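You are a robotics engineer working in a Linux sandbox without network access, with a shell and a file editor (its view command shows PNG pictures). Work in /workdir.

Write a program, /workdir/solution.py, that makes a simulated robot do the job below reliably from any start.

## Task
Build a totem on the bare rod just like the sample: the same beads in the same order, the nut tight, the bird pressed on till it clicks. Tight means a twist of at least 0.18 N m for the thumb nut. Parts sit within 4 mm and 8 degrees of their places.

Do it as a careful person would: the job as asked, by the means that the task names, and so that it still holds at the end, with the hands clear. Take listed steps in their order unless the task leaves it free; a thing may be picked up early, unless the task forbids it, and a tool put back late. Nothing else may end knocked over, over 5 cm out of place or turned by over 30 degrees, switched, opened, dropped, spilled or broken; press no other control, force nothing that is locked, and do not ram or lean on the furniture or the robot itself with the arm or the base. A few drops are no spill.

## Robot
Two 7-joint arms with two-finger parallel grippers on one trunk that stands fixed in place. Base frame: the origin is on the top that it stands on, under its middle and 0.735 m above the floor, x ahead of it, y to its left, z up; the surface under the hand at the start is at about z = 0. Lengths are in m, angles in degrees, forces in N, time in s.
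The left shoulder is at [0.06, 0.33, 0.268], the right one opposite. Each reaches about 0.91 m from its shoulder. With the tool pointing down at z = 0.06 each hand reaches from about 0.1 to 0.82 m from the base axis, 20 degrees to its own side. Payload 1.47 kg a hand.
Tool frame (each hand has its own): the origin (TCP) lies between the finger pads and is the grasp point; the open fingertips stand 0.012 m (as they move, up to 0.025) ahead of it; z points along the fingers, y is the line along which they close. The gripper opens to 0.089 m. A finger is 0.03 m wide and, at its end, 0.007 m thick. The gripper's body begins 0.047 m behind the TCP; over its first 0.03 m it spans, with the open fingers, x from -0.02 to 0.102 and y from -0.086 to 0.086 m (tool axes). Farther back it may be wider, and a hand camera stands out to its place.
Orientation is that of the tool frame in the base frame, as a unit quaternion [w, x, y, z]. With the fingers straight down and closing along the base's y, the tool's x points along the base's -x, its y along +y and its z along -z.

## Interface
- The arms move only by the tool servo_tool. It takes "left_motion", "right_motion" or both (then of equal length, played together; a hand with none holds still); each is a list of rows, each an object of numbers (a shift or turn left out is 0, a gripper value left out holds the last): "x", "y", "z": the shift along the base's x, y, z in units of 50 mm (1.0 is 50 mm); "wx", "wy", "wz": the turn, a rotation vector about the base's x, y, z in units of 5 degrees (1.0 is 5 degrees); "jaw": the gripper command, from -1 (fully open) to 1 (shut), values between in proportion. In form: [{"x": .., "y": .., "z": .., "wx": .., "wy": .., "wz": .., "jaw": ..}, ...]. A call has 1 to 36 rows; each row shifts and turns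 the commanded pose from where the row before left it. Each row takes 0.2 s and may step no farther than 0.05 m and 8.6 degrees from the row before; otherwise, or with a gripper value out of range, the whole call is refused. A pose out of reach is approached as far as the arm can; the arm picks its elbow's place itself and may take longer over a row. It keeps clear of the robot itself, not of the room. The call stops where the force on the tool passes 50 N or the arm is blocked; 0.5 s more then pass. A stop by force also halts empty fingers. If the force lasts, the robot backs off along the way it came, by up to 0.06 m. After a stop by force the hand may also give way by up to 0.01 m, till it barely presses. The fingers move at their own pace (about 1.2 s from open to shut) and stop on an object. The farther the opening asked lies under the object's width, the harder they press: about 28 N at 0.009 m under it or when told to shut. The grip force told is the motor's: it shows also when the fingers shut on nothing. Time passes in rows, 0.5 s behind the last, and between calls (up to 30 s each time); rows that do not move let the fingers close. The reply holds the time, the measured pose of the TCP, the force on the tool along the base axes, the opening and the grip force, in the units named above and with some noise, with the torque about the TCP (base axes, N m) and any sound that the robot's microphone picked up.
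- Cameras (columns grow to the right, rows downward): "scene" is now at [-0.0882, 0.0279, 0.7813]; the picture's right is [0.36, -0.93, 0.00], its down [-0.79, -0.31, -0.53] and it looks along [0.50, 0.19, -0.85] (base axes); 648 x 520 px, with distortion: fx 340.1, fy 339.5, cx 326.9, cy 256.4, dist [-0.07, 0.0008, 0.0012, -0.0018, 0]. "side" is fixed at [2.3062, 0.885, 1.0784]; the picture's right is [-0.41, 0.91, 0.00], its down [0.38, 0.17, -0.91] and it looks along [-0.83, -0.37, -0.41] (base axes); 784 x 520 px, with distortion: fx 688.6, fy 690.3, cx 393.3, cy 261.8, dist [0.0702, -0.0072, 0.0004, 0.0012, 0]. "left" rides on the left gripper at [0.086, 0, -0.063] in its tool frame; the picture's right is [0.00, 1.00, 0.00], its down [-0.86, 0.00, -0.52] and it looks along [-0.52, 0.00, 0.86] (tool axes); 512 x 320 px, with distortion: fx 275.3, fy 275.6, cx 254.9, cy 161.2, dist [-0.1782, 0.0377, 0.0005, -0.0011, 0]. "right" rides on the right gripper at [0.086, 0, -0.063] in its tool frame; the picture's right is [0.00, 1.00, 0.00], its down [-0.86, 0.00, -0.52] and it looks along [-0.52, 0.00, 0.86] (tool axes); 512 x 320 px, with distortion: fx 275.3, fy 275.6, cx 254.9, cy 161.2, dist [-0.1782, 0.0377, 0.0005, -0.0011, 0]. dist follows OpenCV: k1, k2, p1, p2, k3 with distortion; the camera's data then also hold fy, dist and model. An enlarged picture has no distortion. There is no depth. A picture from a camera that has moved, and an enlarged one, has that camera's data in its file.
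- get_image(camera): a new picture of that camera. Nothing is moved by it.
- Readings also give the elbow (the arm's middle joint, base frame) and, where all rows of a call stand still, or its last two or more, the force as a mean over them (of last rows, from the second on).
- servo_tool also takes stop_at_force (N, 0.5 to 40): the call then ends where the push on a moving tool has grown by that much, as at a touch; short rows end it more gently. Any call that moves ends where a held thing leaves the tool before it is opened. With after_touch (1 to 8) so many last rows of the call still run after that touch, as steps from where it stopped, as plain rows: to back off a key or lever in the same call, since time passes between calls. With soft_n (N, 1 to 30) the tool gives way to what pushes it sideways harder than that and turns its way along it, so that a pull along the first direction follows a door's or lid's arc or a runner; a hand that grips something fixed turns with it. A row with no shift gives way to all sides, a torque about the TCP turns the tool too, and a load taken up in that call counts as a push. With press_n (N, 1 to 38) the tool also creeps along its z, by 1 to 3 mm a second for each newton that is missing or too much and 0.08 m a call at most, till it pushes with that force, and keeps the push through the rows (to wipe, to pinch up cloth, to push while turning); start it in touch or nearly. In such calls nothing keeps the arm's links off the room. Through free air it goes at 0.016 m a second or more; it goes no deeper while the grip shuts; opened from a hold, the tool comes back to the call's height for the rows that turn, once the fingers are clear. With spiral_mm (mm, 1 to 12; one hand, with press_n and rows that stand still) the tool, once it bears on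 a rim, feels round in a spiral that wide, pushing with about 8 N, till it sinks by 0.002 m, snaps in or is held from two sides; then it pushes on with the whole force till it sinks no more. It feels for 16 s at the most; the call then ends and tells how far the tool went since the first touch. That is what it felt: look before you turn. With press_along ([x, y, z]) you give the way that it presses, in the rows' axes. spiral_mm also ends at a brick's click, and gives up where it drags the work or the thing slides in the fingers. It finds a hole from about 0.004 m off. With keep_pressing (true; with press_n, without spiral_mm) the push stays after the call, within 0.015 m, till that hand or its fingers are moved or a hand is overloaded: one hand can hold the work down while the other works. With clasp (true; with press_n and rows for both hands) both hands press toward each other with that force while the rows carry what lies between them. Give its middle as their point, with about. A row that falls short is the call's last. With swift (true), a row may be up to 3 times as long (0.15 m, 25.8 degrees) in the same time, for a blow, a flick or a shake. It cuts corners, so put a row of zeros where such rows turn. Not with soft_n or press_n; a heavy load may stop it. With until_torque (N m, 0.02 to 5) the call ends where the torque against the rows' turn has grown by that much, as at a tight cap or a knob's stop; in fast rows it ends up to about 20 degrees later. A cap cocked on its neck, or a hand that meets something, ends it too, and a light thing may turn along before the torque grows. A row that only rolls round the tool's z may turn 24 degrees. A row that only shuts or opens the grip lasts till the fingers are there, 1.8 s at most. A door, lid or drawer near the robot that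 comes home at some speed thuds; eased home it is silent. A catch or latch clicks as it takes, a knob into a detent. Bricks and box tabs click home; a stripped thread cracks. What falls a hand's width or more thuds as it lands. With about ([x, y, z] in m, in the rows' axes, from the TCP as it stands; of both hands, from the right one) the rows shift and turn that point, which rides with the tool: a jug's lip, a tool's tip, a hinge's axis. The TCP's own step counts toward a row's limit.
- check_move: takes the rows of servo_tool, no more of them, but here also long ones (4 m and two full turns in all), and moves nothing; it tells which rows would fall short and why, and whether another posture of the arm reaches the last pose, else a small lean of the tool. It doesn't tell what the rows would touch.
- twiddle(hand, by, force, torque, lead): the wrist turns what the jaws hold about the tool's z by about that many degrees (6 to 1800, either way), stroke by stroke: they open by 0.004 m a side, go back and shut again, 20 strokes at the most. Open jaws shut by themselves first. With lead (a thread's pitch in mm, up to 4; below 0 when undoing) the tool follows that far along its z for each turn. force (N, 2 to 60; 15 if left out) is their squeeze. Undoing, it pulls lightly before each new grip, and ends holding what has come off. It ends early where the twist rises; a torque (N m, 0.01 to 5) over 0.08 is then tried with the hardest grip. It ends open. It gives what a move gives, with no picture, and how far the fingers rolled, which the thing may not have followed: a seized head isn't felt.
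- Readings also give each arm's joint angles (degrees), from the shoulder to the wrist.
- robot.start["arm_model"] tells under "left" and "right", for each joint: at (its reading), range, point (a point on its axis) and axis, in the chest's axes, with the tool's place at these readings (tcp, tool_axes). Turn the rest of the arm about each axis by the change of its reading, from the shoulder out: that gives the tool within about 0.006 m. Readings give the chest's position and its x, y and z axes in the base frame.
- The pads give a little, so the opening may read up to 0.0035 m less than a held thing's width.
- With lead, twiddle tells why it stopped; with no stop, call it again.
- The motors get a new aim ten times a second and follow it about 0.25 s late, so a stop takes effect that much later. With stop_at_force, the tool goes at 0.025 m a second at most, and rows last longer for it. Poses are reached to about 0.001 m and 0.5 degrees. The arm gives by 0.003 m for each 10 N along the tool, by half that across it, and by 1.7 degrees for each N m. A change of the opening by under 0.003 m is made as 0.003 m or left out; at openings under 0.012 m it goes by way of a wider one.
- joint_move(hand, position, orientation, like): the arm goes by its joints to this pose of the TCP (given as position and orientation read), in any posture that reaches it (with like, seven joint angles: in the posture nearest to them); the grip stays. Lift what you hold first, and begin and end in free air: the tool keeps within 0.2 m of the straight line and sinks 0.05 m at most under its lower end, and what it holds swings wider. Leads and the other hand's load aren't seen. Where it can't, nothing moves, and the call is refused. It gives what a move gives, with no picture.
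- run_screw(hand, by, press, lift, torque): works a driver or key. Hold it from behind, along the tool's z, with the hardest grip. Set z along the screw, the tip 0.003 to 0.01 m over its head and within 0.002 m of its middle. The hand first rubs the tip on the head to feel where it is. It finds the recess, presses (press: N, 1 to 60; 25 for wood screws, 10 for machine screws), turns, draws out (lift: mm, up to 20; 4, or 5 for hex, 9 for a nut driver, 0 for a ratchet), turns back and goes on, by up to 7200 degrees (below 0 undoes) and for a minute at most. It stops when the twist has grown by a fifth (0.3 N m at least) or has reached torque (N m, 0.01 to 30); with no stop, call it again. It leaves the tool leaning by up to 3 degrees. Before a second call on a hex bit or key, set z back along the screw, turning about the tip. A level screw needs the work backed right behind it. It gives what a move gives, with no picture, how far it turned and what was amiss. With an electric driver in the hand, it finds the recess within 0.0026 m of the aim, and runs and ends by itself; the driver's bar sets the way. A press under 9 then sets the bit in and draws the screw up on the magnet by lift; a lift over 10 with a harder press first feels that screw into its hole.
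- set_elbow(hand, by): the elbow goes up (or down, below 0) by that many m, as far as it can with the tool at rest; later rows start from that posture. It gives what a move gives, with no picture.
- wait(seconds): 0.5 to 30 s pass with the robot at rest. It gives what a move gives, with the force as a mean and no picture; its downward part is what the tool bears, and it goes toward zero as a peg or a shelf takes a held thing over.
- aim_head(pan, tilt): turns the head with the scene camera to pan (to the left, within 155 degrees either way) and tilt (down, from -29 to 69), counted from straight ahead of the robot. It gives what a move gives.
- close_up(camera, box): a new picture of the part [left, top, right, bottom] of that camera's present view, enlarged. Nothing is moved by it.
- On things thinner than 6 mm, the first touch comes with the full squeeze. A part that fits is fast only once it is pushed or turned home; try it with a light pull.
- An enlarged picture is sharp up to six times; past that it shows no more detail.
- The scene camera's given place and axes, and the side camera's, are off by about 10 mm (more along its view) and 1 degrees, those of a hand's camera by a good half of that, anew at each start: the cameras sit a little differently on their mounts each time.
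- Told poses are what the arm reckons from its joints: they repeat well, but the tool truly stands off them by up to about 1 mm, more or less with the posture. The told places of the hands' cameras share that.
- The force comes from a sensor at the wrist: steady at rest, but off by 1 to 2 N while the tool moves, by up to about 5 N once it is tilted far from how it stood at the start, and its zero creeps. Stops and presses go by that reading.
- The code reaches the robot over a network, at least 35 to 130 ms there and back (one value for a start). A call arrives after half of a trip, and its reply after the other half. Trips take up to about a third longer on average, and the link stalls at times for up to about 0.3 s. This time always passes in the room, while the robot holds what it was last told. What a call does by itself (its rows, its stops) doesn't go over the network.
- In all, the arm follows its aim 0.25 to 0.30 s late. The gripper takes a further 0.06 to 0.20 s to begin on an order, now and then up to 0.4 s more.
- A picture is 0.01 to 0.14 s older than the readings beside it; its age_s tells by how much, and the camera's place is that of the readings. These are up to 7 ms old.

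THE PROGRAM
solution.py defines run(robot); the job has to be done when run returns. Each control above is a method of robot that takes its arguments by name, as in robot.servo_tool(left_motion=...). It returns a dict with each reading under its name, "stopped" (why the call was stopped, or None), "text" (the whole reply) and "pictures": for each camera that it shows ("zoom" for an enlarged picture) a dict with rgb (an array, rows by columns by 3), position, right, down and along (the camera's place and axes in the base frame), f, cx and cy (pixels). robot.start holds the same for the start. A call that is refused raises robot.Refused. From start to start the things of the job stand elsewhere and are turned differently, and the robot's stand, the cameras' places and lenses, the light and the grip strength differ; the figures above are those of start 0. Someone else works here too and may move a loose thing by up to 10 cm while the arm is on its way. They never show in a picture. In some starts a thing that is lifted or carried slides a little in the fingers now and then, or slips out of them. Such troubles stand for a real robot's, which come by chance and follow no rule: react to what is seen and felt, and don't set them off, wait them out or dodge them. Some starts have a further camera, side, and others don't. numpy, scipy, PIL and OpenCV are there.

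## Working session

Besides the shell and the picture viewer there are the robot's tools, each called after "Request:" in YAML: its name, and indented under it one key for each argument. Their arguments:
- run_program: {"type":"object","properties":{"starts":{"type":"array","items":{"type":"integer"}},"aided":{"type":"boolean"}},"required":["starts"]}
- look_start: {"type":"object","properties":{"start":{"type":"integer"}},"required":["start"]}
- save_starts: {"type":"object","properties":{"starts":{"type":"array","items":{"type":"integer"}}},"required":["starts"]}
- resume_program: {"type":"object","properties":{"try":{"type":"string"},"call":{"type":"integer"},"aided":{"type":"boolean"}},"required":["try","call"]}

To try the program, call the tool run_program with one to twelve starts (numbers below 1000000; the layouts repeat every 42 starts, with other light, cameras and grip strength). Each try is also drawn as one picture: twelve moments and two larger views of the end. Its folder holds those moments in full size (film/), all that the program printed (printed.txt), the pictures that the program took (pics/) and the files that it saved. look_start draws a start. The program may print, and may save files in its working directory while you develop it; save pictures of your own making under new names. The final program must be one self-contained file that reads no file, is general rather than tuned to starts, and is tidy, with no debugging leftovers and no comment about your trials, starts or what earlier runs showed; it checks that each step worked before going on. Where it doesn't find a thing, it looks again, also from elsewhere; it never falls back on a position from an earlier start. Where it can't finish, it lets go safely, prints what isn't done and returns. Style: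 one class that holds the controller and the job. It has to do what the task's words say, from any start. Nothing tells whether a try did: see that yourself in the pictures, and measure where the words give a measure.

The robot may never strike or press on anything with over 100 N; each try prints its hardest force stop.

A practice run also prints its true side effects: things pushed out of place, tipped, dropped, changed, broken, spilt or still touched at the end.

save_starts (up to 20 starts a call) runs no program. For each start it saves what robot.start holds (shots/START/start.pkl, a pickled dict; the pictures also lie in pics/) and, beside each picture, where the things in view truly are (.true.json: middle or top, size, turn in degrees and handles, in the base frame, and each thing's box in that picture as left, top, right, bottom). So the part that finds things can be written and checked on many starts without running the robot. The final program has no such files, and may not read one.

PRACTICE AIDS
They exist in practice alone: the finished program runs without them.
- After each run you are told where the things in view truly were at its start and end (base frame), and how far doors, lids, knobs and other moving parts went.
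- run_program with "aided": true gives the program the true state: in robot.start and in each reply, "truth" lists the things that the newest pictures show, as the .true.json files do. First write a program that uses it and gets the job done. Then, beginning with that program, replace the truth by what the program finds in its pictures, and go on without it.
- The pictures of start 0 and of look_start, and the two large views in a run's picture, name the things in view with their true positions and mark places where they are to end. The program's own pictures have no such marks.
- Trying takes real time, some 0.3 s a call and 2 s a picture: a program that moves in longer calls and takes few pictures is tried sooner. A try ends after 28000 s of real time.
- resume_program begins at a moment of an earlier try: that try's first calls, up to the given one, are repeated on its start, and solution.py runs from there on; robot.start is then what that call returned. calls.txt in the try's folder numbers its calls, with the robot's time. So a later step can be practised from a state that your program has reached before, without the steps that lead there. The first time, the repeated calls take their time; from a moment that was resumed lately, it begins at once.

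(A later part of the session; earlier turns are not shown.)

Request:
run_program:
  starts: [3,31,19]
  aided: true

```text
start 3: the program ran to its end; ended at 205 s after 168 calls; force stops 0; side effects: none; picture: runs/025_start3/film.png
truly, at the start (base frame, m): totem stand middle [0.499, 0.217, 0.144], turned -162.0 degrees; ball bead middle [0.414, -0.083, 0.02], turned 111.0 degrees; saucer bead middle [0.437, 0.051, 0.009], turned 170.0 degrees; melon bead middle [0.559, 0.071, 0.018], turned -85.0 degrees; drum bead middle [0.334, 0.071, 0.015], turned 87.0 degrees; diamond bead middle [0.242, -0.004, 0.015], turned 57.0 degrees; bell bead middle [0.7, 0.195, 0.017], turned -143.0 degrees; berry bead middle [0.602, 0.286, 0.014], turned 48.0 degrees; thumb nut middle [0.319, 0.224, 0.007], turned 173.0 degrees; bird finial middle [0.547, -0.064, 0.012], turned -109.0 degrees; sample totem middle [0.344, 0.451, 0.163], turned 58.0 degrees; cone bead middle [0.495, -0.014, 0.016], turned 45.0 degrees; barrel bead middle [0.361, -0.021, 0.023], turned 45.0 degrees
truly, at the end (base frame, m): totem stand middle [0.499, 0.217, 0.144], turned -162.0 degrees; ball bead middle [0.498, 0.218, 0.065], turned -47.0 degrees; saucer bead middle [0.498, 0.217, 0.094], turned -144.0 degrees; melon bead middle [0.5, 0.217, 0.121], turned -49.0 degrees; drum bead middle [0.5, 0.218, 0.154], turned 123.0 degrees; diamond bead middle [0.499, 0.217, 0.184], turned 105.0 degrees; bell bead middle [0.499, 0.218, 0.216], turned -154.0 degrees; berry bead middle [0.499, 0.217, 0.247], turned 63.0 degrees; bird finial middle [0.547, -0.064, 0.012], turned -109.0 degrees; sample totem middle [0.344, 0.451, 0.163], turned 58.0 degrees; cone bead middle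 [0.495, -0.014, 0.016], turned 45.0 degrees; barrel bead middle [0.361, -0.021, 0.023], turned 45.0 degrees
ball now 0 lean 50 fall 0.000 yaw 20.0 8.3s
  pivoted F [0.1 0.  0.1] tilt 2 slip [-0.0543 -0.5081 -0.2225] [0.499, 0.217, 0.144]
  lowered False [-0.5  0.3  1.7] above seat 2.0 1
saucer now 0 lean 50 fall 0.000 yaw 100.0 6.5s
  pivoted F [ 0.8 -0.2 -0.6] tilt 5 slip [ 0.0199 -0.2205 -0.2661] [0.499, 0.217, 0.144]
  lowered False [ 0.6 -0.2  0.7] above seat 1.0 5
melon now -0 lean 50 fall 0.000 yaw 140.0 7.3s
  pivoted F [-1.4 -1.5  0.1] tilt 4 slip [ 0.4357  0.2346 -0.1458] [0.499, 0.217, 0.144]
  lowered False [-1.4 -1.8 -3.7] above seat 116.0 4
  lowered False [-1.  -1.1 -3.6] above seat 115.0 4
  lowered False [-1.5 -2.  -1.7] above seat 115.0 4
80 servo l 104.0 [0.5045, 0.2138, 0.2426] F [0.5, -0.1, -0.2] T [0.03, 0.06, 0.05] o 0.0595 0.1 ['heard: thud']
81 servo l 105.1 [0.5285, 0.194, 0.2686] F [0.7, -0.3, -0.1] T [0.05, 0.08, 0.05] o 0.0595 0.1 ['left hand out of reach, approached as far as the arm can: row 2 (row 2: the arm is stretched; short by 0.01 m and 0.0 degrees)']
drum now -0 lean -0.09089566279889673 fall 0.079 yaw 140.0 7.5s
101 servo l 132.7 [0.4989, 0.2161, 0.2525] F [0.4, 0.0, -0.2] T [-0.01, 0.06, 0.01] o 0.0408 26.9 ['the left tool went since the first touch: [-0.0001, 0.0004, -0.0613]']
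  lowered True [-0.3 -0.1 -0.1] above seat 78.0 1
diamond now -0 lean -0.3241645554735502 fall 0.049 yaw 140.0 9.0s
  lowered True [ 0.1 -0.1  0. ] above seat 48.0 0
bell now -0 lean -0.0 fall 0.019 yaw 140.0 6.0s
  lowered True [-0.1  0.  -0.2] above seat 19.0 0
berry now -0 lean -0.0 fall 0.000 yaw 180.0 7.1s
  lowered False [-0.1 -0.1  0.9] above seat 0.5 0

start 31: the program ran to its end; ended at 224 s after 165 calls; force stops 0; side effects: none; picture: runs/025_start31/film.png
truly, at the start (base frame, m): totem stand middle [0.468, 0.266, 0.144], turned 37.0 degrees; ball bead middle [0.426, -0.125, 0.02], turned -167.0 degrees; saucer bead middle [0.599, 0.397, 0.009], turned -150.0 degrees; melon bead middle [0.683, 0.186, 0.018], turned 176.0 degrees; drum bead middle [0.344, 0.08, 0.015], turned -34.0 degrees; diamond bead middle [0.295, 0.309, 0.015], turned 169.0 degrees; bell bead middle [0.81, 0.272, 0.017], turned -41.0 degrees; berry bead middle [0.683, 0.32, 0.014], turned -106.0 degrees; thumb nut middle [0.299, -0.03, 0.007], turned -83.0 degrees; bird finial middle [0.63, 0.045, 0.012], turned 116.0 degrees; sample totem middle [0.345, 0.452, 0.163], turned 53.0 degrees; barrel bead middle [0.396, 0.014, 0.023], turned 45.0 degrees; cone bead middle [0.53, 0.021, 0.016], turned 45.0 degrees
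truly, at the end (base frame, m): totem stand middle [0.468, 0.266, 0.144], turned 37.0 degrees; ball bead middle [0.468, 0.267, 0.065], turned 160.0 degrees; saucer bead middle [0.468, 0.267, 0.094], turned -154.0 degrees; melon bead middle [0.468, 0.266, 0.121], turned 161.0 degrees; drum bead middle [0.467, 0.266, 0.154], turned -7.0 degrees; diamond bead middle [0.468, 0.265, 0.184], turned 91.0 degrees; bell bead middle [0.468, 0.267, 0.216], turned 121.0 degrees; berry bead middle [0.469, 0.267, 0.247], turned -106.0 degrees; thumb nut middle [0.299, -0.03, 0.007], turned -83.0 degrees; bird finial middle [0.63, 0.045, 0.012], turned 116.0 degrees; sample totem middle [0.345, 0.452, 0.163], turned 53.0 degrees; barrel bead middle [0.396, 0.014, 0.023], turned 45.0 degrees; cone bead middle [0.53, 0.021, 0.016], turned 45.0 degrees
ball now 0 lean 50 fall 0.000 yaw 220.0 5.3s
  pivoted F [ 0.  -1.7  0.6] tilt 4 slip [0.3172 0.2054 0.2785] [0.468, 0.266, 0.144]
  lowered False [ 0.6  0.2 -1.8] above seat 172.0 4
  lowered False [-0.1  0.3 -3.6] above seat 171.0 4
  lowered False [  1.5   0.7 -10.6] above seat 168.0 4
31 servo l 39.5 [0.472, 0.2693, 0.239] F [0.2, -0.3, -1.9] T [-0.09, 0.2, -0.04] o 0.0616 0.1 ['heard: thud']
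saucer now -0 lean 50 fall 0.000 yaw 220.0 7.5s
  pivoted F [ 0.1  0.1 -1.5] tilt 4 slip [-0.054   0.3099  1.4947] [0.468, 0.266, 0.144]
  lowered False [-0.4  0.1 -0.4] above seat 1.0 4
melon now 0 lean 50 fall 0.000 yaw 180.0 7.7s
  pivoted F [ 0.4 -1.3 -2. ] tilt 3 slip [ 0.3574 -0.0475 -0.1566] [0.468, 0.266, 0.144]
  lowered False [ 0.5 -0.7  0.3] above seat 1.0 3
drum now -0 lean -0.11072642233866564 fall 0.079 yaw 180.0 8.2s
97 servo l 142.2 [0.4659, 0.2654, 0.2416] F [0.4, -0.5, 0.4] T [-0.01, 0.0, 0.0] o 0.0408 26.2 ['the left tool went since the first touch: [-0.0019, -0.0013, 0.0]']
diamond now 15 lean 14.829563329722372 fall 0.049 yaw 40.0 9.4s
  lowered True [0.1 0.1 0.1] above seat 49.0 0
bell now -15 lean -15.060506695976134 fall 0.019 yaw 340.0 7.2s
  lowered True [-0.7  0.   0.1] above seat 19.0 0
berry now 0 lean 0.17172370354668035 fall 0.000 yaw 300.0 7.8s
  lowered True [-1.3 -0.2  3.3] above seat 0.5 0

start 19: the program ran to its end; ended at 234 s after 164 calls; force stops 0; side effects: none; picture: runs/025_start19/film.png
truly, at the start (base frame, m): totem stand middle [0.443, 0.192, 0.144], turned -128.0 degrees; ball bead middle [0.312, -0.128, 0.02], turned -156.0 degrees; saucer bead middle [0.673, 0.3, 0.009], turned -5.0 degrees; melon bead middle [0.526, 0.071, 0.018], turned -141.0 degrees; drum bead middle [0.168, 0.143, 0.015], turned 122.0 degrees; diamond bead middle [0.336, 0.12, 0.015], turned -123.0 degrees; bell bead middle [0.699, 0.151, 0.017], turned 4.0 degrees; berry bead middle [0.606, 0.19, 0.014], turned -43.0 degrees; thumb nut middle [0.389, -0.109, 0.007], turned -53.0 degrees; bird finial middle [0.618, 0.008, 0.012], turned -137.0 degrees; sample totem middle [0.322, 0.394, 0.163], turned 83.0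 degrees; cone bead middle [0.495, -0.014, 0.016], turned 45.0 degrees; barrel bead middle [0.361, -0.021, 0.023], turned 45.0 degrees
truly, at the end (base frame, m): totem stand middle [0.443, 0.192, 0.144], turned -128.0 degrees; ball bead middle [0.442, 0.193, 0.065], turned -155.0 degrees; saucer bead middle [0.444, 0.192, 0.094], turned -15.0 degrees; melon bead middle [0.443, 0.192, 0.121], turned -176.0 degrees; drum bead middle [0.443, 0.193, 0.154], turned 43.0 degrees; diamond bead middle [0.443, 0.191, 0.184], turned -110.0 degrees; bell bead middle [0.443, 0.192, 0.216], turned -1.0 degrees; berry bead middle [0.442, 0.192, 0.247], turned -18.0 degrees; thumb nut middle [0.389, -0.109, 0.007], turned -53.0 degrees; bird finial middle [0.618, 0.008, 0.012], turned -137.0 degrees; sample totem middle [0.322, 0.394, 0.163], turned 83.0 degrees; cone bead middle [0.495, -0.014, 0.016], turned 45.0 degrees; barrel bead middle [0.361, -0.021, 0.023], turned 45.0 degrees
ball now -0 lean 50 fall 0.000 yaw 240.0 5.3s
  pivoted F [ 1.7  2.2 -1.5] tilt 4 slip [ 1.346  -0.3987  0.2204] [0.443, 0.192, 0.144]
  lowered False [ 0.9  1.2 -1.9] above seat 193.0 3
  lowered False [0.6 0.9 0.5] above seat 2.0 4
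saucer now -0 lean 50 fall 0.000 yaw 200.0 8.9s
  pivoted F [ 0.2 -0.2 -1.7] tilt 4 slip [ 0.4023 -0.5214  0.9988] [0.443, 0.192, 0.144]
  lowered True [-0.3  0.3  2.8] above seat 1.0 4
melon now 0 lean 50 fall 0.000 yaw 160.0 8.7s
  pivoted F [ 1.   0.  -1.8] tilt 1 slip [ 0.451  -0.1612 -0.204 ] [0.443, 0.192, 0.144]
  lowered False [ 1.1 -0.3 -0.3] above seat 0.0 1
drum now 15 lean 14.924942115632646 fall 0.078 yaw 40.0 8.7s
  lowered True [ 0.4  0.1 -0.2] above seat 78.0 0
diamond now 0 lean 0.06228894901541076 fall 0.049 yaw 60.0 6.2s
  lowered True [ 0.2 -0.1 -0.1] above seat 49.0 0
bell now 0 lean 0.3241626099207102 fall 0.019 yaw 80.0 5.5s
  lowered True [ 0.4  0.1 -0.3] above seat 19.0 0
berry now 0 lean 0.0 fall 0.000 yaw 100.0 7.1s
161 servo l 232.0 [0.4429, 0.1925, 0.2601] F [0.8, -0.5, 2.7] T [0.02, -0.08, 0.0] o 0.0356 28.3 ['the left tool went since the first touch: [-0.0018, -0.0006, 0.0001]']
```

```bash
cd /workdir; ls; ls dev dev/parts; wc -l dev/parts/* dev/*.py; cat dev/parts/10_head.py dev/parts/20_link.py
```

```text
dev
pics
runs
shots
solution.py
start0
dev:
aid.py
carve.py
e.py
kin.py
lay.py
mk.sh
mont.py
ovl.py
parts
reach.py
shape
summ.py
xlib.py

dev/parts:
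10_head.py
20_link.py
30_kin.py
   41 dev/parts/10_head.py
   62 dev/parts/20_link.py
  281 dev/parts/30_kin.py
   51 dev/aid.py
   38 dev/carve.py
   30 dev/e.py
   28 dev/kin.py
   24 dev/lay.py
   12 dev/mont.py
   31 dev/ovl.py
   42 dev/reach.py
   14 dev/summ.py
   80 dev/xlib.py
  734 total
"""Builds a bead totem like the sample: reads the sample, threads the beads, screws the nut tight, clicks the bird on."""
from types import SimpleNamespace as Record

import cv2
import numpy as np
from scipy.optimize import least_squares
from scipy.spatial.transform import Rotation


class TotemBuilder:
    """Controller and job. Lengths are in metres, joint angles in radians, directions of the tool in degrees."""

    HANDS = ("left", "right")
    UP = np.array([0.0, 0.0, 1.0])
    FULL_OPENING = 0.0888
    JOINT_EFFORT = np.array([1, 1, 1, 1, 0.7, 0.7, 0.3])
    CAMERA_PLACE, CAMERA_PITCH = np.array([0.086, 0.0, -0.063]), 31.2

    # The right arm's links with all joints at zero, from its shoulder: link, both ends, radius. The left one mirrors it.
    LINKS = (
        (0, (0, 0, -0.22), (0, 0, 0), 0.056), (0, (0, 0, 0), (0, 0.03, 0), 0.054),
        (1, (0, 0.074, 0), (0, 0.074, 0.125), 0.052), (1, (0, 0.07, 0.125), (0, 0, 0.13), 0.054),
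        (1, (0, 0, 0.07), (0, 0, 0.21), 0.05),
        (2, (0, 0, 0.21), (0.0525, 0, 0.293), 0.054), (2, (0.0525, -0.04, 0.293), (0.0525, 0.005, 0.293), 0.054),
        (3, (0.0525, -0.078, 0.293), (-0.025, -0.07, 0.365), 0.052), (3, (-0.025, -0.06, 0.365), (-0.025, 0, 0.375), 0.05),
        (3, (-0.025, 0, 0.375), (-0.025, 0, 0.5), 0.047),
        (4, (-0.025, 0, 0.5), (-0.025, -0.05, 0.58), 0.04), (4, (-0.025, -0.05, 0.58), (-0.025, -0.05, 0.636), 0.042),
        (5, (-0.025, -0.02, 0.636), (-0.025, 0.02, 0.636), 0.045), (5, (-0.025, 0.02, 0.636), (-0.101, 0, 0.636), 0.046),
        (5, (-0.101, 0, 0.625), (-0.101, 0, 0.71), 0.044),
    )
    # Balls (x, y, z, radius) in the tool frame that cover the gripper's body and its camera.
    PALM = (
        (0, 0.03, -0.075, 0.03), (0, -0.03, -0.075, 0.03), (0, 0, -0.075, 0.03), (0, 0.02, -0.11, 0.036),
        (0, -0.02, -0.11, 0.036), (0, 0, -0.15, 0.046), (-0.042, 0, -0.1, 0.027), (0.088, 0, -0.078, 0.022),
        (0.058, 0, -0.108, 0.014),
    )
    # The head's mast: foot, top and radius.
    MAST = (((0, 0, 0), (0.02, 0, 0.1), 0.06), ((0.04, 0, 0.1), (-0.09, 0.02, 0.62), 0.04),
            ((-0.09, 0.02, 0.62), (-0.09, 0.02, 0.8), 0.06))

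    BASE_SIDE, BASE_TOP, ROD_TOP, ROD_RADIUS, TOTEM_TOP = 0.13, 0.045, 0.288, 0.004, 0.328

    def __init__(self, robot):
        self.robot = robot
        self.state = robot.start
        self.arms = {hand: self.load_arm(hand) for hand in self.HANDS}
        self.dice = np.random.default_rng(0)
        self.things = {}
        self.held = dict.fromkeys(self.HANDS)
        self.threaded = []
        self.crowned = False

    # ------------------------------------------------------------------ readings and moves

    def pose(self, hand):
        w, x, y, z = self.state[hand + "_orientation"]
        return np.array(self.state[hand + "_position"]), Rotation.from_quat([x, y, z, w]).as_matrix()

    def joints(self, hand):
        return np.radians(self.state[hand + "_joint angles"])

    def opening(self, hand):
        return self.state[hand + "_opening"]

    def force(self, hand):
        return np.array(self.state[hand + "_wrist_force"])

    def command(self, control, **arguments):
        """Runs one of the robot's controls and keeps its readings."""
        self.state = getattr(self.robot, control)(**arguments)
        return self.state

    def servo(self, hand, rows, **options):
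        return self.command("servo_tool", **{hand + "_motion": rows}, **options)

    def shift(self, hand, by, spin=(0, 0, 0), step=0.03, **options):
        """Moves the tool straight by a shift and a rotation vector. False if the move was stopped."""
        by, spin = np.asarray(by, float), np.degrees(spin)
        count = int(max(np.linalg.norm(by) / step, np.linalg.norm(spin) / 8)) + 1
        row = dict(zip(("x", "y", "z", "wx", "wy", "wz"), map(float, np.r_[by / 0.05, spin / 5] / count)))
        return not any(self.servo(hand, [row] * min(36, count - done), **options)["stopped"]
                       for done in range(0, count, 36))

    def move(self, hand, p, R=None, **options):
        """Moves the tool straight to a pose. False if the move was stopped."""
        at, axes = self.pose(hand)
        return self.shift(hand, p - at, self.spin(axes, axes if R is None else R), **options)

    def grip(self, hand, opening):
        self.servo(hand, [{"jaw": float(np.clip(1 - 2 * opening / self.FULL_OPENING, -1, 1))}])

    def travel(self, hand, way):
        """Passes through the postures, in legs short enough that the joints move evenly."""
        for goal in way:
            start = self.joints(hand)
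            legs = int((np.abs(goal - start) / [0.6, 0.6, 0.6, 0.6, 0.8, 0.8, 2.0]).max()) + 1
            q = np.linspace(start, goal, legs + 1)[1:]
            for posture, p, R in zip(q, *self.forward(hand, q)[:2]):
                reply = self.command("joint_move", hand=hand, position=p.tolist(), like=np.degrees(posture).tolist(),
                                     orientation=np.roll(Rotation.from_matrix(R).as_quat(), 1).tolist())
                if reply["stopped"]:
                    return False
        return True
```

```bash
cd /workdir; cat dev/parts/30_kin.py; cat dev/aid.py; cat dev/e.py; cat dev/mk.sh
```

```text
    # ------------------------------------------------------------------ kinematics

    @staticmethod
    def turn(axis, degrees):
        """Rotation matrix (or a stack of them) about one coordinate axis."""
        angle = np.radians(np.asarray(degrees, float))
        return Rotation.from_rotvec(angle[..., None] * np.eye(3)["xyz".index(axis)]).as_matrix()

    @staticmethod
    def spin(before, after):
        """Rotation vector (or a stack of them) that turns one set of axes into another."""
        E = after @ np.swapaxes(before, -1, -2)
        sine = (E[..., [2, 0, 1], [1, 2, 0]] - E[..., [1, 2, 0], [2, 0, 1]]) / 2
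        size = np.linalg.norm(sine, axis=-1, keepdims=True) + 1e-12
        return sine / size * np.arctan2(size, (np.trace(E, axis1=-2, axis2=-1)[..., None] - 1) / 2)

    def facing(self, yaw, tilt=0.0):
        """Tool axes with the fingers down, leaning by tilt toward the heading yaw; the camera looks that way."""
        return self.turn("z", yaw) @ self.turn("y", 180 - np.asarray(tilt, float))

    @staticmethod
    def balls_along(capsules):
        """Rows of (x, y, z, radius) that fill the given capsules."""
        return np.vstack([np.linspace((*a, r), (*b, r), 2 + int(np.linalg.norm(np.subtract(a, b)) / r))
                          for a, b, r in capsules])

    def load_arm(self, hand):
        """The arm's model, turned back to the posture with all joints at zero."""
        model = self.robot.start["arm_model"][hand]
        chest = np.array(self.state["chest position"])
        axis = np.array(model["axis"]) / np.linalg.norm(model["axis"], axis=1, keepdims=True)
        told = Record(point=np.array(model["point"]) + chest, axis=axis)
        R, t = (part[0] for part in self.chain(told, -np.radians([model["at"]])))
        arm = Record(point=np.einsum("jab,jb->ja", R, told.point) + t, axis=np.einsum("jab,jb->ja", R, axis),
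                     tcp=R[6] @ (model["tcp"] + chest) + t[6], tool=R[6] @ np.transpose(model["tool_axes"]),
                     range=np.radians(model["range"]))
        groups = [self.balls_along([capsule[1:]]) for capsule in self.LINKS]
        arm.link = np.concatenate([[capsule[0]] * len(group) for capsule, group in zip(self.LINKS, groups)])
        arm.balls = np.vstack(groups) * [1, np.sign(arm.axis[0, 2]), 1, 1] + [*arm.point[0], 0]
        return arm

    @staticmethod
    def chain(arm, q):
        """Rotation and shift of each link for a stack of postures."""
        R, t = np.empty((len(q), 7, 3, 3)), np.empty((len(q), 7, 3))
        last_R, last_t = np.eye(3), np.zeros(3)
        for j in range(7):
            K = np.cross(np.eye(3), arm.axis[j])
            step = np.eye(3) + np.sin(q[:, j, None, None]) * K + (1 - np.cos(q[:, j, None, None])) * (K @ K)
            t[:, j] = last_t = last_t + (last_R @ (arm.point[j] - step @ arm.point[j])[..., None])[..., 0]
            R[:, j] = last_R = last_R @ step
        return R, t

    def forward(self, hand, q):
        """Tool position, tool axes and Jacobian for a stack of postures."""
        arm = self.arms[hand]
        R, t = self.chain(arm, q)
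        p = R[:, 6] @ arm.tcp + t[:, 6]
        axis = (R @ arm.axis[..., None])[..., 0]
        lever = p[:, None] - (R @ arm.point[..., None])[..., 0] - t
        return p, R[:, 6] @ arm.tool, np.concatenate([np.cross(axis, lever), axis], axis=2).transpose(0, 2, 1)

    def newton(self, hand, q, p, R, damping, fixed_swivel=False):
        """One least-motion step toward the poses, as the robot's own servo takes it; also the error before it."""
        at, axes, J = self.forward(hand, q)
        error = np.hstack([p - at, self.spin(axes, R)])
        if fixed_swivel:
            J[:, :, 2] = 0
        Jt = J.transpose(0, 2, 1)
        step = (Jt @ np.linalg.solve(J @ Jt + damping * np.eye(6), error[..., None]))[..., 0]
        return q + step / np.maximum(1, np.abs(step).max(axis=1, keepdims=True) / 0.5), np.linalg.norm(error, axis=1)

    def slack(self, hand, q):
        """Degrees left before a joint nears its end or the arm is stretched."""
        low, high = self.arms[hand].range.T
        to_end = np.degrees(np.minimum(q - low, high - q)).min(axis=-1)
        return np.minimum(to_end - 14, np.degrees(q[..., 3]) - 32)

    def postures(self, hand, p, R):
        """Postures with all sorts of elbow places that reach the poses, and the index of the pose of each."""
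        arm = self.arms[hand]
        side = np.sign(arm.axis[0, 2])
        seeds = np.radians([[-swivel / 2, 25, swivel, 100, wrist, 70, 0] for swivel in (-110, -70, -35, 0, 35, 70, 110)
                            for wrist in (-40, 40)] + [[150 * s, -25, -150 * s, 100, 0, 70, 0] for s in (-1, 1)])
        index = np.repeat(np.arange(len(p)), len(seeds) + 1)
        p, R = p[index], R[index]
        q = np.tile(np.vstack([seeds, self.joints(hand)]), (len(index) // (len(seeds) + 1), 1))
        reach = p - 0.25 * R[:, :, 2] - arm.point[0]
        aimed = np.arange(len(q)) % (len(seeds) + 1) < len(seeds)
        q[:, 0] += aimed * side * np.arctan2(reach[:, 1], reach[:, 0])
        twist = self.forward(hand, q)[1].transpose(0, 2, 1) @ R
        q[:, 6] += side * np.arctan2(twist[:, 1, 0] - twist[:, 0, 1], twist[:, 0, 0] + twist[:, 1, 1])
        for damping in [1e-2] * 8 + [1e-3] * 6 + [1e-5] * 6:
            q, error = self.newton(hand, q, p, R, damping, fixed_swivel=True)
        q = (q + np.pi) % (2 * np.pi) - np.pi
        good = (error < 1e-3) & (self.slack(hand, q) > 0)
        _, first = np.unique(np.c_[index, np.round(q * 4)][good], axis=0, return_index=True)
        return q[good][first], index[good][first]

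    def follow(self, hand, q, p, R):
        """Postures along straight tool moves from q to the poses, and which of the moves the arm can make."""
        p0, R0, _ = self.forward(hand, q)
        spin = self.spin(R0, R)
        steps = int(max(np.linalg.norm(p - p0, axis=1).max() / 0.02, np.linalg.norm(spin, axis=1).max() / 0.12)) + 1
        path, able = [q], np.ones(len(q), bool)
        for share in np.linspace(0, 1, steps + 1)[1:]:
            aim = p0 + share * (p - p0), Rotation.from_rotvec(share * spin).as_matrix() @ R0
            for _ in range(3):
                q, error = self.newton(hand, q, *aim, 1e-6)
            able &= (error < 1e-3) & (np.abs(q - path[-1]).max(axis=1) < 0.3)
            path.append(q)
        return np.stack(path, axis=1), able

    # ------------------------------------------------------------------ clearance

    @staticmethod
    def fingertip(opening):
        """How far the fingertips stand ahead of the TCP at this opening."""
        return 0.055 * np.sqrt(1 - (opening / 0.112 - 0.148) ** 2) - 0.030

    def hand_balls(self, opening, load):
        """Balls in the tool frame for the gripper and its load, and how many of them, the first, may close on a thing."""
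        tip, half = self.fingertip(opening), opening / 2
        fine = [(x, side * (half + 0.004), tip - back, 0.007)
                for side in (-1, 1) for x in (-0.01, 0.01) for back in (0.006, 0.02, 0.034)]
        fine += [(0, side * y, tip - back, 0.015)
                 for side in (-1, 1) for y, back in ((half + 0.013, 0.055), (0.04 + 0.38 * opening, 0.078))]
        if load:
            fine.append((*load.position, load.kind.reach))
        return np.array(fine + list(self.PALM)), len(fine)

    def body(self, hand, q, opening=None, load=None):
        """Centres and radii of the balls that cover an arm in a stack of postures, and their links (6: hand, 7: fingers)."""
        arm = self.arms[hand]
        tool, fine = self.hand_balls(self.opening(hand) if opening is None else opening, load)
        link = np.r_[arm.link, [7] * fine, [6] * (len(tool) - fine)]
        rest = np.vstack([arm.balls[:, :3], tool[:, :3] @ arm.tool.T + arm.tcp])
        R, t = self.chain(arm, q)
        centres = np.empty((len(q), len(link), 3))
        for j in range(7):
            mine = np.minimum(link, 6) == j
            centres[:, mine] = rest[mine] @ R[:, j].transpose(0, 2, 1) + t[:, j, None]
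        return centres, np.r_[arm.balls[:, 3], tool[:, 3]], link

    def columns(self):
        """What stands on the table, as upright cylinders (name, x, y, radius, top)."""
        for name, thing in self.things.items():
            x, y, z = thing.position
            if name not in ("stand", "sample"):
                yield name, x, y, thing.kind.reach, 2 * z
                continue
            yield "base", x, y, 0.067, self.BASE_TOP
            for corner in ((1, 1), (1, -1), (-1, 1), (-1, -1)):
                yield "base", *(thing.position + 0.043 * thing.axes @ (*corner, 0))[:2], 0.031, self.BASE_TOP
            if name == "sample" or self.crowned:
                yield name, x, y, 0.03, self.TOTEM_TOP
            else:
                yield name, x, y, 0.006, self.ROD_TOP
                yield name, x, y, 0.028, self.stack_top()

    @staticmethod
    def ball_gaps(centres, radii, others, other_radii):
        """Gap from each ball to the nearest of the other balls."""
        square = ((centres ** 2).sum(-1)[..., None] + (others ** 2).sum(-1)[..., None, :]
                  - 2 * centres @ np.swapaxes(others, -1, -2))
        return (np.sqrt(np.maximum(square, 0)) - other_radii).min(axis=-1) - radii

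    def clearance(self, hand, q, opening=None, load=None, work=None, floor=0.0):
        """Room to spare for each ball of the arm in each posture, beyond its margin. The fingers may touch the work."""
        shape = q.shape[:-1]
        centres, radii, link = self.body(hand, q.reshape(-1, 7), opening, load)
        x, y, z = centres.transpose(2, 0, 1)
        if not {"stand", "sample"} <= self.things.keys():
            floor = self.TOTEM_TOP
        room = np.where((link < 2) | ((link == 7) & (floor == 0)), 1, z - radii - floor)
        for name, cx, cy, radius, top in self.columns():
            out, above = np.hypot(x - cx, y - cy) - radius, z - top
            gap = np.where((out > 0) & (above > 0), np.hypot(out, above), np.maximum(out, above)) - radii
            room = np.minimum(room, gap + ((link == 7) & (name == work or (name, work) == ("base", "stand"))))
        other = self.other(hand)
        others, other_radii, _ = self.body(other, self.joints(other)[None], load=self.held[other])
        robot = np.vstack([np.c_[others[0], other_radii + 0.02], self.balls_along(self.MAST)])
        robot = robot[robot[:, 3] > 0.03]
        room = np.minimum(room, self.ball_gaps(centres, radii, robot[:, :3], robot[:, 3]))
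        for far, near in ((link > 5, link < 4), ((link == 4) | (link == 5), link < 2)):
            room[:, far] = np.minimum(room[:, far], self.ball_gaps(centres[:, far], radii[far], centres[:, near], radii[near]))
        # The room beyond the table is unseen, so the arms stay near their bases and the work.
        known = np.array([*(arm.point[0, :2] for arm in self.arms.values()), (0.45, -0.1), (0.45, 0.25),
                          *(thing.position[:2] for thing in self.things.values())])
        room = np.minimum(room, 0.42 - 2 * radii - self.ball_gaps(centres[..., :2], radii, known, 0))
        margin = np.select([link == 7, link == 6, link < 2], [0.003, 0.008, 0.006], 0.012)
        return np.where(link == 0, 1, room - margin).reshape(*shape, -1)

    # ------------------------------------------------------------------ planning

    def route(self, hand, goal):
        """Postures to pass on a free way to the goal with the joints moving evenly, or None."""
        start = self.joints(hand)

        def room(q):
            return self.clearance(hand, q, load=self.held[hand], floor=0.05)

        need = np.minimum(0.02, room(np.array([start, goal])).min(axis=0) - 0.002)

        def free(a, b):
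            steps = int(np.abs(a - b).max() / 0.05) + 2
            return all((room(np.linspace(a, b, steps)[first::4]) >= need).all() for first in range(min(4, steps)))

        if free(start, goal):
            return [goal]
        ends = np.array([start, goal])
        p, R, _ = self.forward(hand, ends)
        raised = [self.follow(hand, ends, p + [0, 0, rise], R)[0][:, -1] for rise in (0.08, 0.16, 0.24, 0.32)]
        share = self.dice.uniform(0, 1, (600, 1))
        vias = start + share * (goal - start) + self.dice.normal(size=(600, 7)) * self.dice.uniform(0.1, 0.6, (600, 1))
        vias = np.vstack([*raised, vias])
        vias = vias[(self.slack(hand, vias) > -6) & (room(vias) >= np.maximum(need, 0.01)).all(axis=1)]
        detour = sum(np.linalg.norm((vias - end) * self.JOINT_EFFORT, axis=1) for end in ends)
        first, second = [], []
        for via in vias[np.argsort(detour)[:120]]:
            out, on = free(start, via), free(via, goal)
            if out and on:
                return [via, goal]
            if out or on:
                (first if out else second).append(via)
        pairs = sorted(((a, b) for a in first for b in second), key=lambda pair: np.linalg.norm(pair[0] - pair[1]))
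        return next(([a, b, goal] for a, b in pairs[:120] if free(a, b)), None)

    def options(self, hand, poses, cost, **setting):
        """Ways to take the tool straight through the poses, a list of (positions, axes) with a row for each choice.

        Yields the index of a choice and the posture that it starts from, the better ones first.
        """
        for level in np.unique(cost // 2):
            choices = np.flatnonzero(cost // 2 == level)
            q, index = self.postures(hand, poses[-1][0][choices], poses[-1][1][choices])
            index, path, able = choices[index], q[:, None], True
            room, slack = np.full((2, len(q)), np.inf)
            for pose in [None, *poses[-2::-1]]:
                if not len(q):
                    break
                if pose:
                    path, able = self.follow(hand, q, pose[0][index], pose[1][index])
                room = np.minimum(room, self.clearance(hand, path[:, ::-2], **setting).min(axis=(1, 2)))
                slack, q = np.minimum(slack, self.slack(hand, path).min(axis=1)), path[:, -1]
                effort = np.linalg.norm((q - self.joints(hand)) * self.JOINT_EFFORT, axis=1)
                price = cost[index] + 0.4 * effort + 80 * np.maximum(0.02 - room, 0) + 0.06 * np.maximum(12 - slack, 0)
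                keep = np.argsort(price)
                keep = keep[(able & (room > 0) & (slack > 0))[keep]][:120]
                q, index, room, slack = q[keep], index[keep], room[keep], slack[keep]
            yield from zip(index[:5], q)

    def go(self, hand, poses, cost, **setting):
        """Takes a hand to the start of the best way through the poses (see options). Gives the choice, or None."""
        for index, q in self.options(hand, poses, cost, **setting):
            way = self.route(hand, q)
            if way:
                return index if self.travel(hand, way) else None
        return None

    def other(self, hand):
        return self.HANDS[hand == "left"]

    def park(self, hand):
        """Folds an arm up beside its shoulder, turned away from the work. True if it was moved."""
        shoulder = self.arms[hand].point[0]
        heading, out = (grid.ravel() for grid in np.meshgrid(np.arange(-15, 100, 15.0), (0.25, 0.3)))
        yaw = heading * np.sign(shoulder[1])
        p = self.turn("z", yaw)[:, :, 0] * out[:, None] + [*shoulder[:2], 0.42]
        if np.linalg.norm(p - self.pose(hand)[0], axis=1).min() < 0.01:
            return False
        return self.go(hand, [(p, self.facing(yaw + 180))], np.abs(heading - 60) / 20) is not None

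    def watch(self, hand, target, distances, pitches, yaws=range(0, 360, 20)):
        """Points a hand's camera at the target, preferring the first distance and pitch (from straight down)."""
        distance, pitch, yaw = (grid.ravel() for grid in np.meshgrid(distances, pitches, yaws))
        R = self.facing(yaw, pitch - self.CAMERA_PITCH)
        p = target - distance[:, None] * self.facing(yaw, pitch)[:, :, 2] - R @ self.CAMERA_PLACE
        cost = np.abs(distance - distances[0]) * 20 + np.abs(pitch - pitches[0]) / 10
        return self.go(hand, [(p, R)], cost, floor=0.06) is not None

import pickle, os
np.set_printoptions(precision=4,suppress=True,linewidth=170)
SHORT={'totem':'stand','thumb':'nut'}
class Aid(TotemBuilder):
    verbose=False; calls=0
    def __init__(s,robot,resume=None):
        if resume:
            s.__dict__.update(pickle.load(open(resume,'rb'))); s.robot=robot
            if 'left_position' in robot.start: s.state=robot.start
        else: super().__init__(robot); s.learn(robot.start)
    def keep(s,name):
        d={k:v for k,v in s.__dict__.items() if k!='robot'}
        pickle.dump(d,open(name+'.ckpt','wb')); print('CHECKPOINT',name,'call',s.calls,'t',s.state['t'])
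    def command(s,control,**a):
        s.calls+=1
        r=super().command(control,**a)
        std=('stopped in row','stops so far','hardest press','t:','left_','right_','chest','head pan','left joints allow','right joints allow','truth','The force is a mean','force mean')
        extra=[l for l in r['text'].split('\n') if not l.startswith(std)]
        h=a.get('hand','right' if 'right_motion' in a else 'left')
        if s.verbose or extra: print(s.calls,control[:5],h[0],r['t'],r[h+'_position'],'F',r[h+'_wrist_force'],'T',r[h+'_ft_torque'],'o',r[h+'_opening'],r[h+'_grasp_force'],extra or '')
        return r
    def learn(s,r):
        s.truth=getattr(s,'truth',{})
        for t in r.get('truth',[]):
            n=t['name'].split()[0]; n=SHORT.get(n,n); p=np.array(t['centre']); s.truth[n]=t
            if n in('stand','sample'): p[2]=0
            if n in s.threaded or p[2]>.04: continue
            s.things[n]=Record(position=p,axes=s.turn('z',t['yaw']),kind=Record(name=n,reach=t['size'][0]/2,rise=t['size'][2]/2 if n!='bird' else .014,height=t['size'][2]),yaw=t['yaw'])
    def shot(s,c,name=None):
        s.calls+=1; r=s.robot.get_image(camera=c); s.learn(r)
        if name:
            cv2.imwrite(name+'.png',r['pictures'][c]['rgb'][:,:,::-1]); pickle.dump((r['pictures'][c],{k:v for k,v in s.state.items() if k!='pictures'},s.truth,c),open(name+'.pkl','wb'))
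        return r['pictures'][c]
    def tell(s,*names,c='left'):
        s.shot(c)
        for n in names: t=s.truth[n]; print('   TRUE',n,t['centre'],t['yaw'],t['tilt'],t['foot_top_z'])
    def stack_top(s): return .045+sum(s.truth[n]['size'][2] for n in s.threaded if n not in('nut','bird'))
    def pick(s,h,n,z=.027,tilts=(0,-15,15)):
        t=s.things[n]; w=min(.0888,2*t.kind.reach+.016); s.grip(h,w)
        yaw,tilt=[a.ravel() for a in np.meshgrid(np.arange(0,360,15.),np.array(tilts,float))]; R=s.facing(yaw,tilt)
        p=np.tile([*t.position[:2],z],(len(R),1)); p[:,:2]-=R[:,:2,2]*(z-t.position[2])/-R[:,2:,2]
        i=s.go(h,[(p+[0,0,.08],R),(p,R)],np.abs(tilt)/15+2*(tilt!=0),work=n)
        for k in range(3):
            s.shot(h); t=s.things[n]; p=np.r_[t.position[:2]-R[i,:2,2]*(z-t.position[2])/-R[i,2,2],z]
            s.move(h,p+[0,0,.06],R[i]); s.move(h,p,R[i]); s.shot(h)
            if np.abs(s.things[n].position-t.position).max()<.003: break
            s.shift(h,[0,0,.06])
        s.grip(h,0)
        P,A=s.pose(h); s.held[h]=Record(position=A.T@(s.things[n].position-P),axes=A.T,kind=t.kind)
        s.shift(h,[0,0,.08]); del s.things[n]
import time
def run(robot):
    s=Aid(robot); h='left'
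    p,R=s.pose('right'); s.move('right',np.r_[p[:2],.41]); s.park('right')
    for n in 'ball saucer melon drum diamond bell berry'.split():
        s.pick(h,n); L=s.held[h]; H=L.kind.height; S=s.things['stand'].position; t0=time.time()
        now=np.degrees(np.arctan2(-L.axes[0,2],-L.axes[2,2])); seat=s.stack_top()+H/2
        low=max(.288-.043-L.position[2],seat); piv=low-seat>.08
        yaw,lean,fall=[a.ravel() for a in np.meshgrid(np.arange(0,360,20.),[50,-75] if piv else [now],[0,.03,.06] if piv else [low-seat])]
        R0,R1=s.facing(yaw,yaw*0+now),s.facing(yaw,lean)
        def at(z,R): return S+np.multiply.outer(z+yaw*0,s.UP)-R@L.position,R
        through=max(.288-H/2-.004,seat)
        poses=[at(.323+H/2,R0),at(through,R0),at(through,R1),at(np.minimum(seat+fall+.012*(not piv),through),R1)]
        poses.append((poses[-1][0]-.05*R1[:,:,2],R1))
        i=s.go(h,poses,fall*70+np.abs(lean-now)/60,work='stand',load=L,opening=s.opening(h)+.014)
        print(n,'now %.0f'%now,'lean',lean[i],'fall %.3f'%fall[i],'yaw',yaw[i],'%.1fs'%(time.time()-t0))
        s.move(h,poses[0][0][i],R0[i]); s.shot(h); P,A=s.pose(h); d=np.array(s.truth[n]['centre'])-P-A@L.position
        s.shift(h,[*-d[:2],-.03]); ok=s.shift(h,[0,0,through-.293-H/2],stop_at_force=3)
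        if not ok: s.servo(h,[{}]*2,press_n=4,spiral_mm=3,press_along=[0,0,-1])
        f0=s.force(h); P,A=s.pose(h)
        if piv:
            w=s.spin(A,R1[i]); back=w/np.linalg.norm(w)*.0026/H
            s.shift(h,[0,0,0],w+back,about=(A@L.position).tolist()); P,A=s.pose(h); s.shift(h,[0,0,0],-back,about=(A@L.position).tolist()); s.shot(h,n+'_piv'); t=s.truth[n]; P,A=s.pose(h)
            print('  pivoted F',s.force(h)-f0,'tilt',t['tilt'],'slip',(np.array(t['centre'])-P-A@L.position)*1000,s.truth['stand']['centre'])
        for k in range(3):
            P,A=s.pose(h); d=seat+fall[i]-(P+A@L.position)[2]
            if d>-.004: break
            ok=s.shift(h,[0,0,d-.002*(fall[i]==0)],stop_at_force=5); s.shot(h,n+'_set'); t=s.truth[n]
            print('  lowered',ok,s.force(h)-f0,'above seat %.1f'%((t['centre'][2]-seat)*1000),t['tilt'])
        s.grip(h,s.opening(h)+.014); s.held[h]=None; s.threaded.append(n); s.shift(h,-.05*A[:,2]); s.shot(h,n+'_on')
#!/bin/bash
cd /workdir/dev; cat parts/[0-8]*.py "$@" > ../solution.py
```

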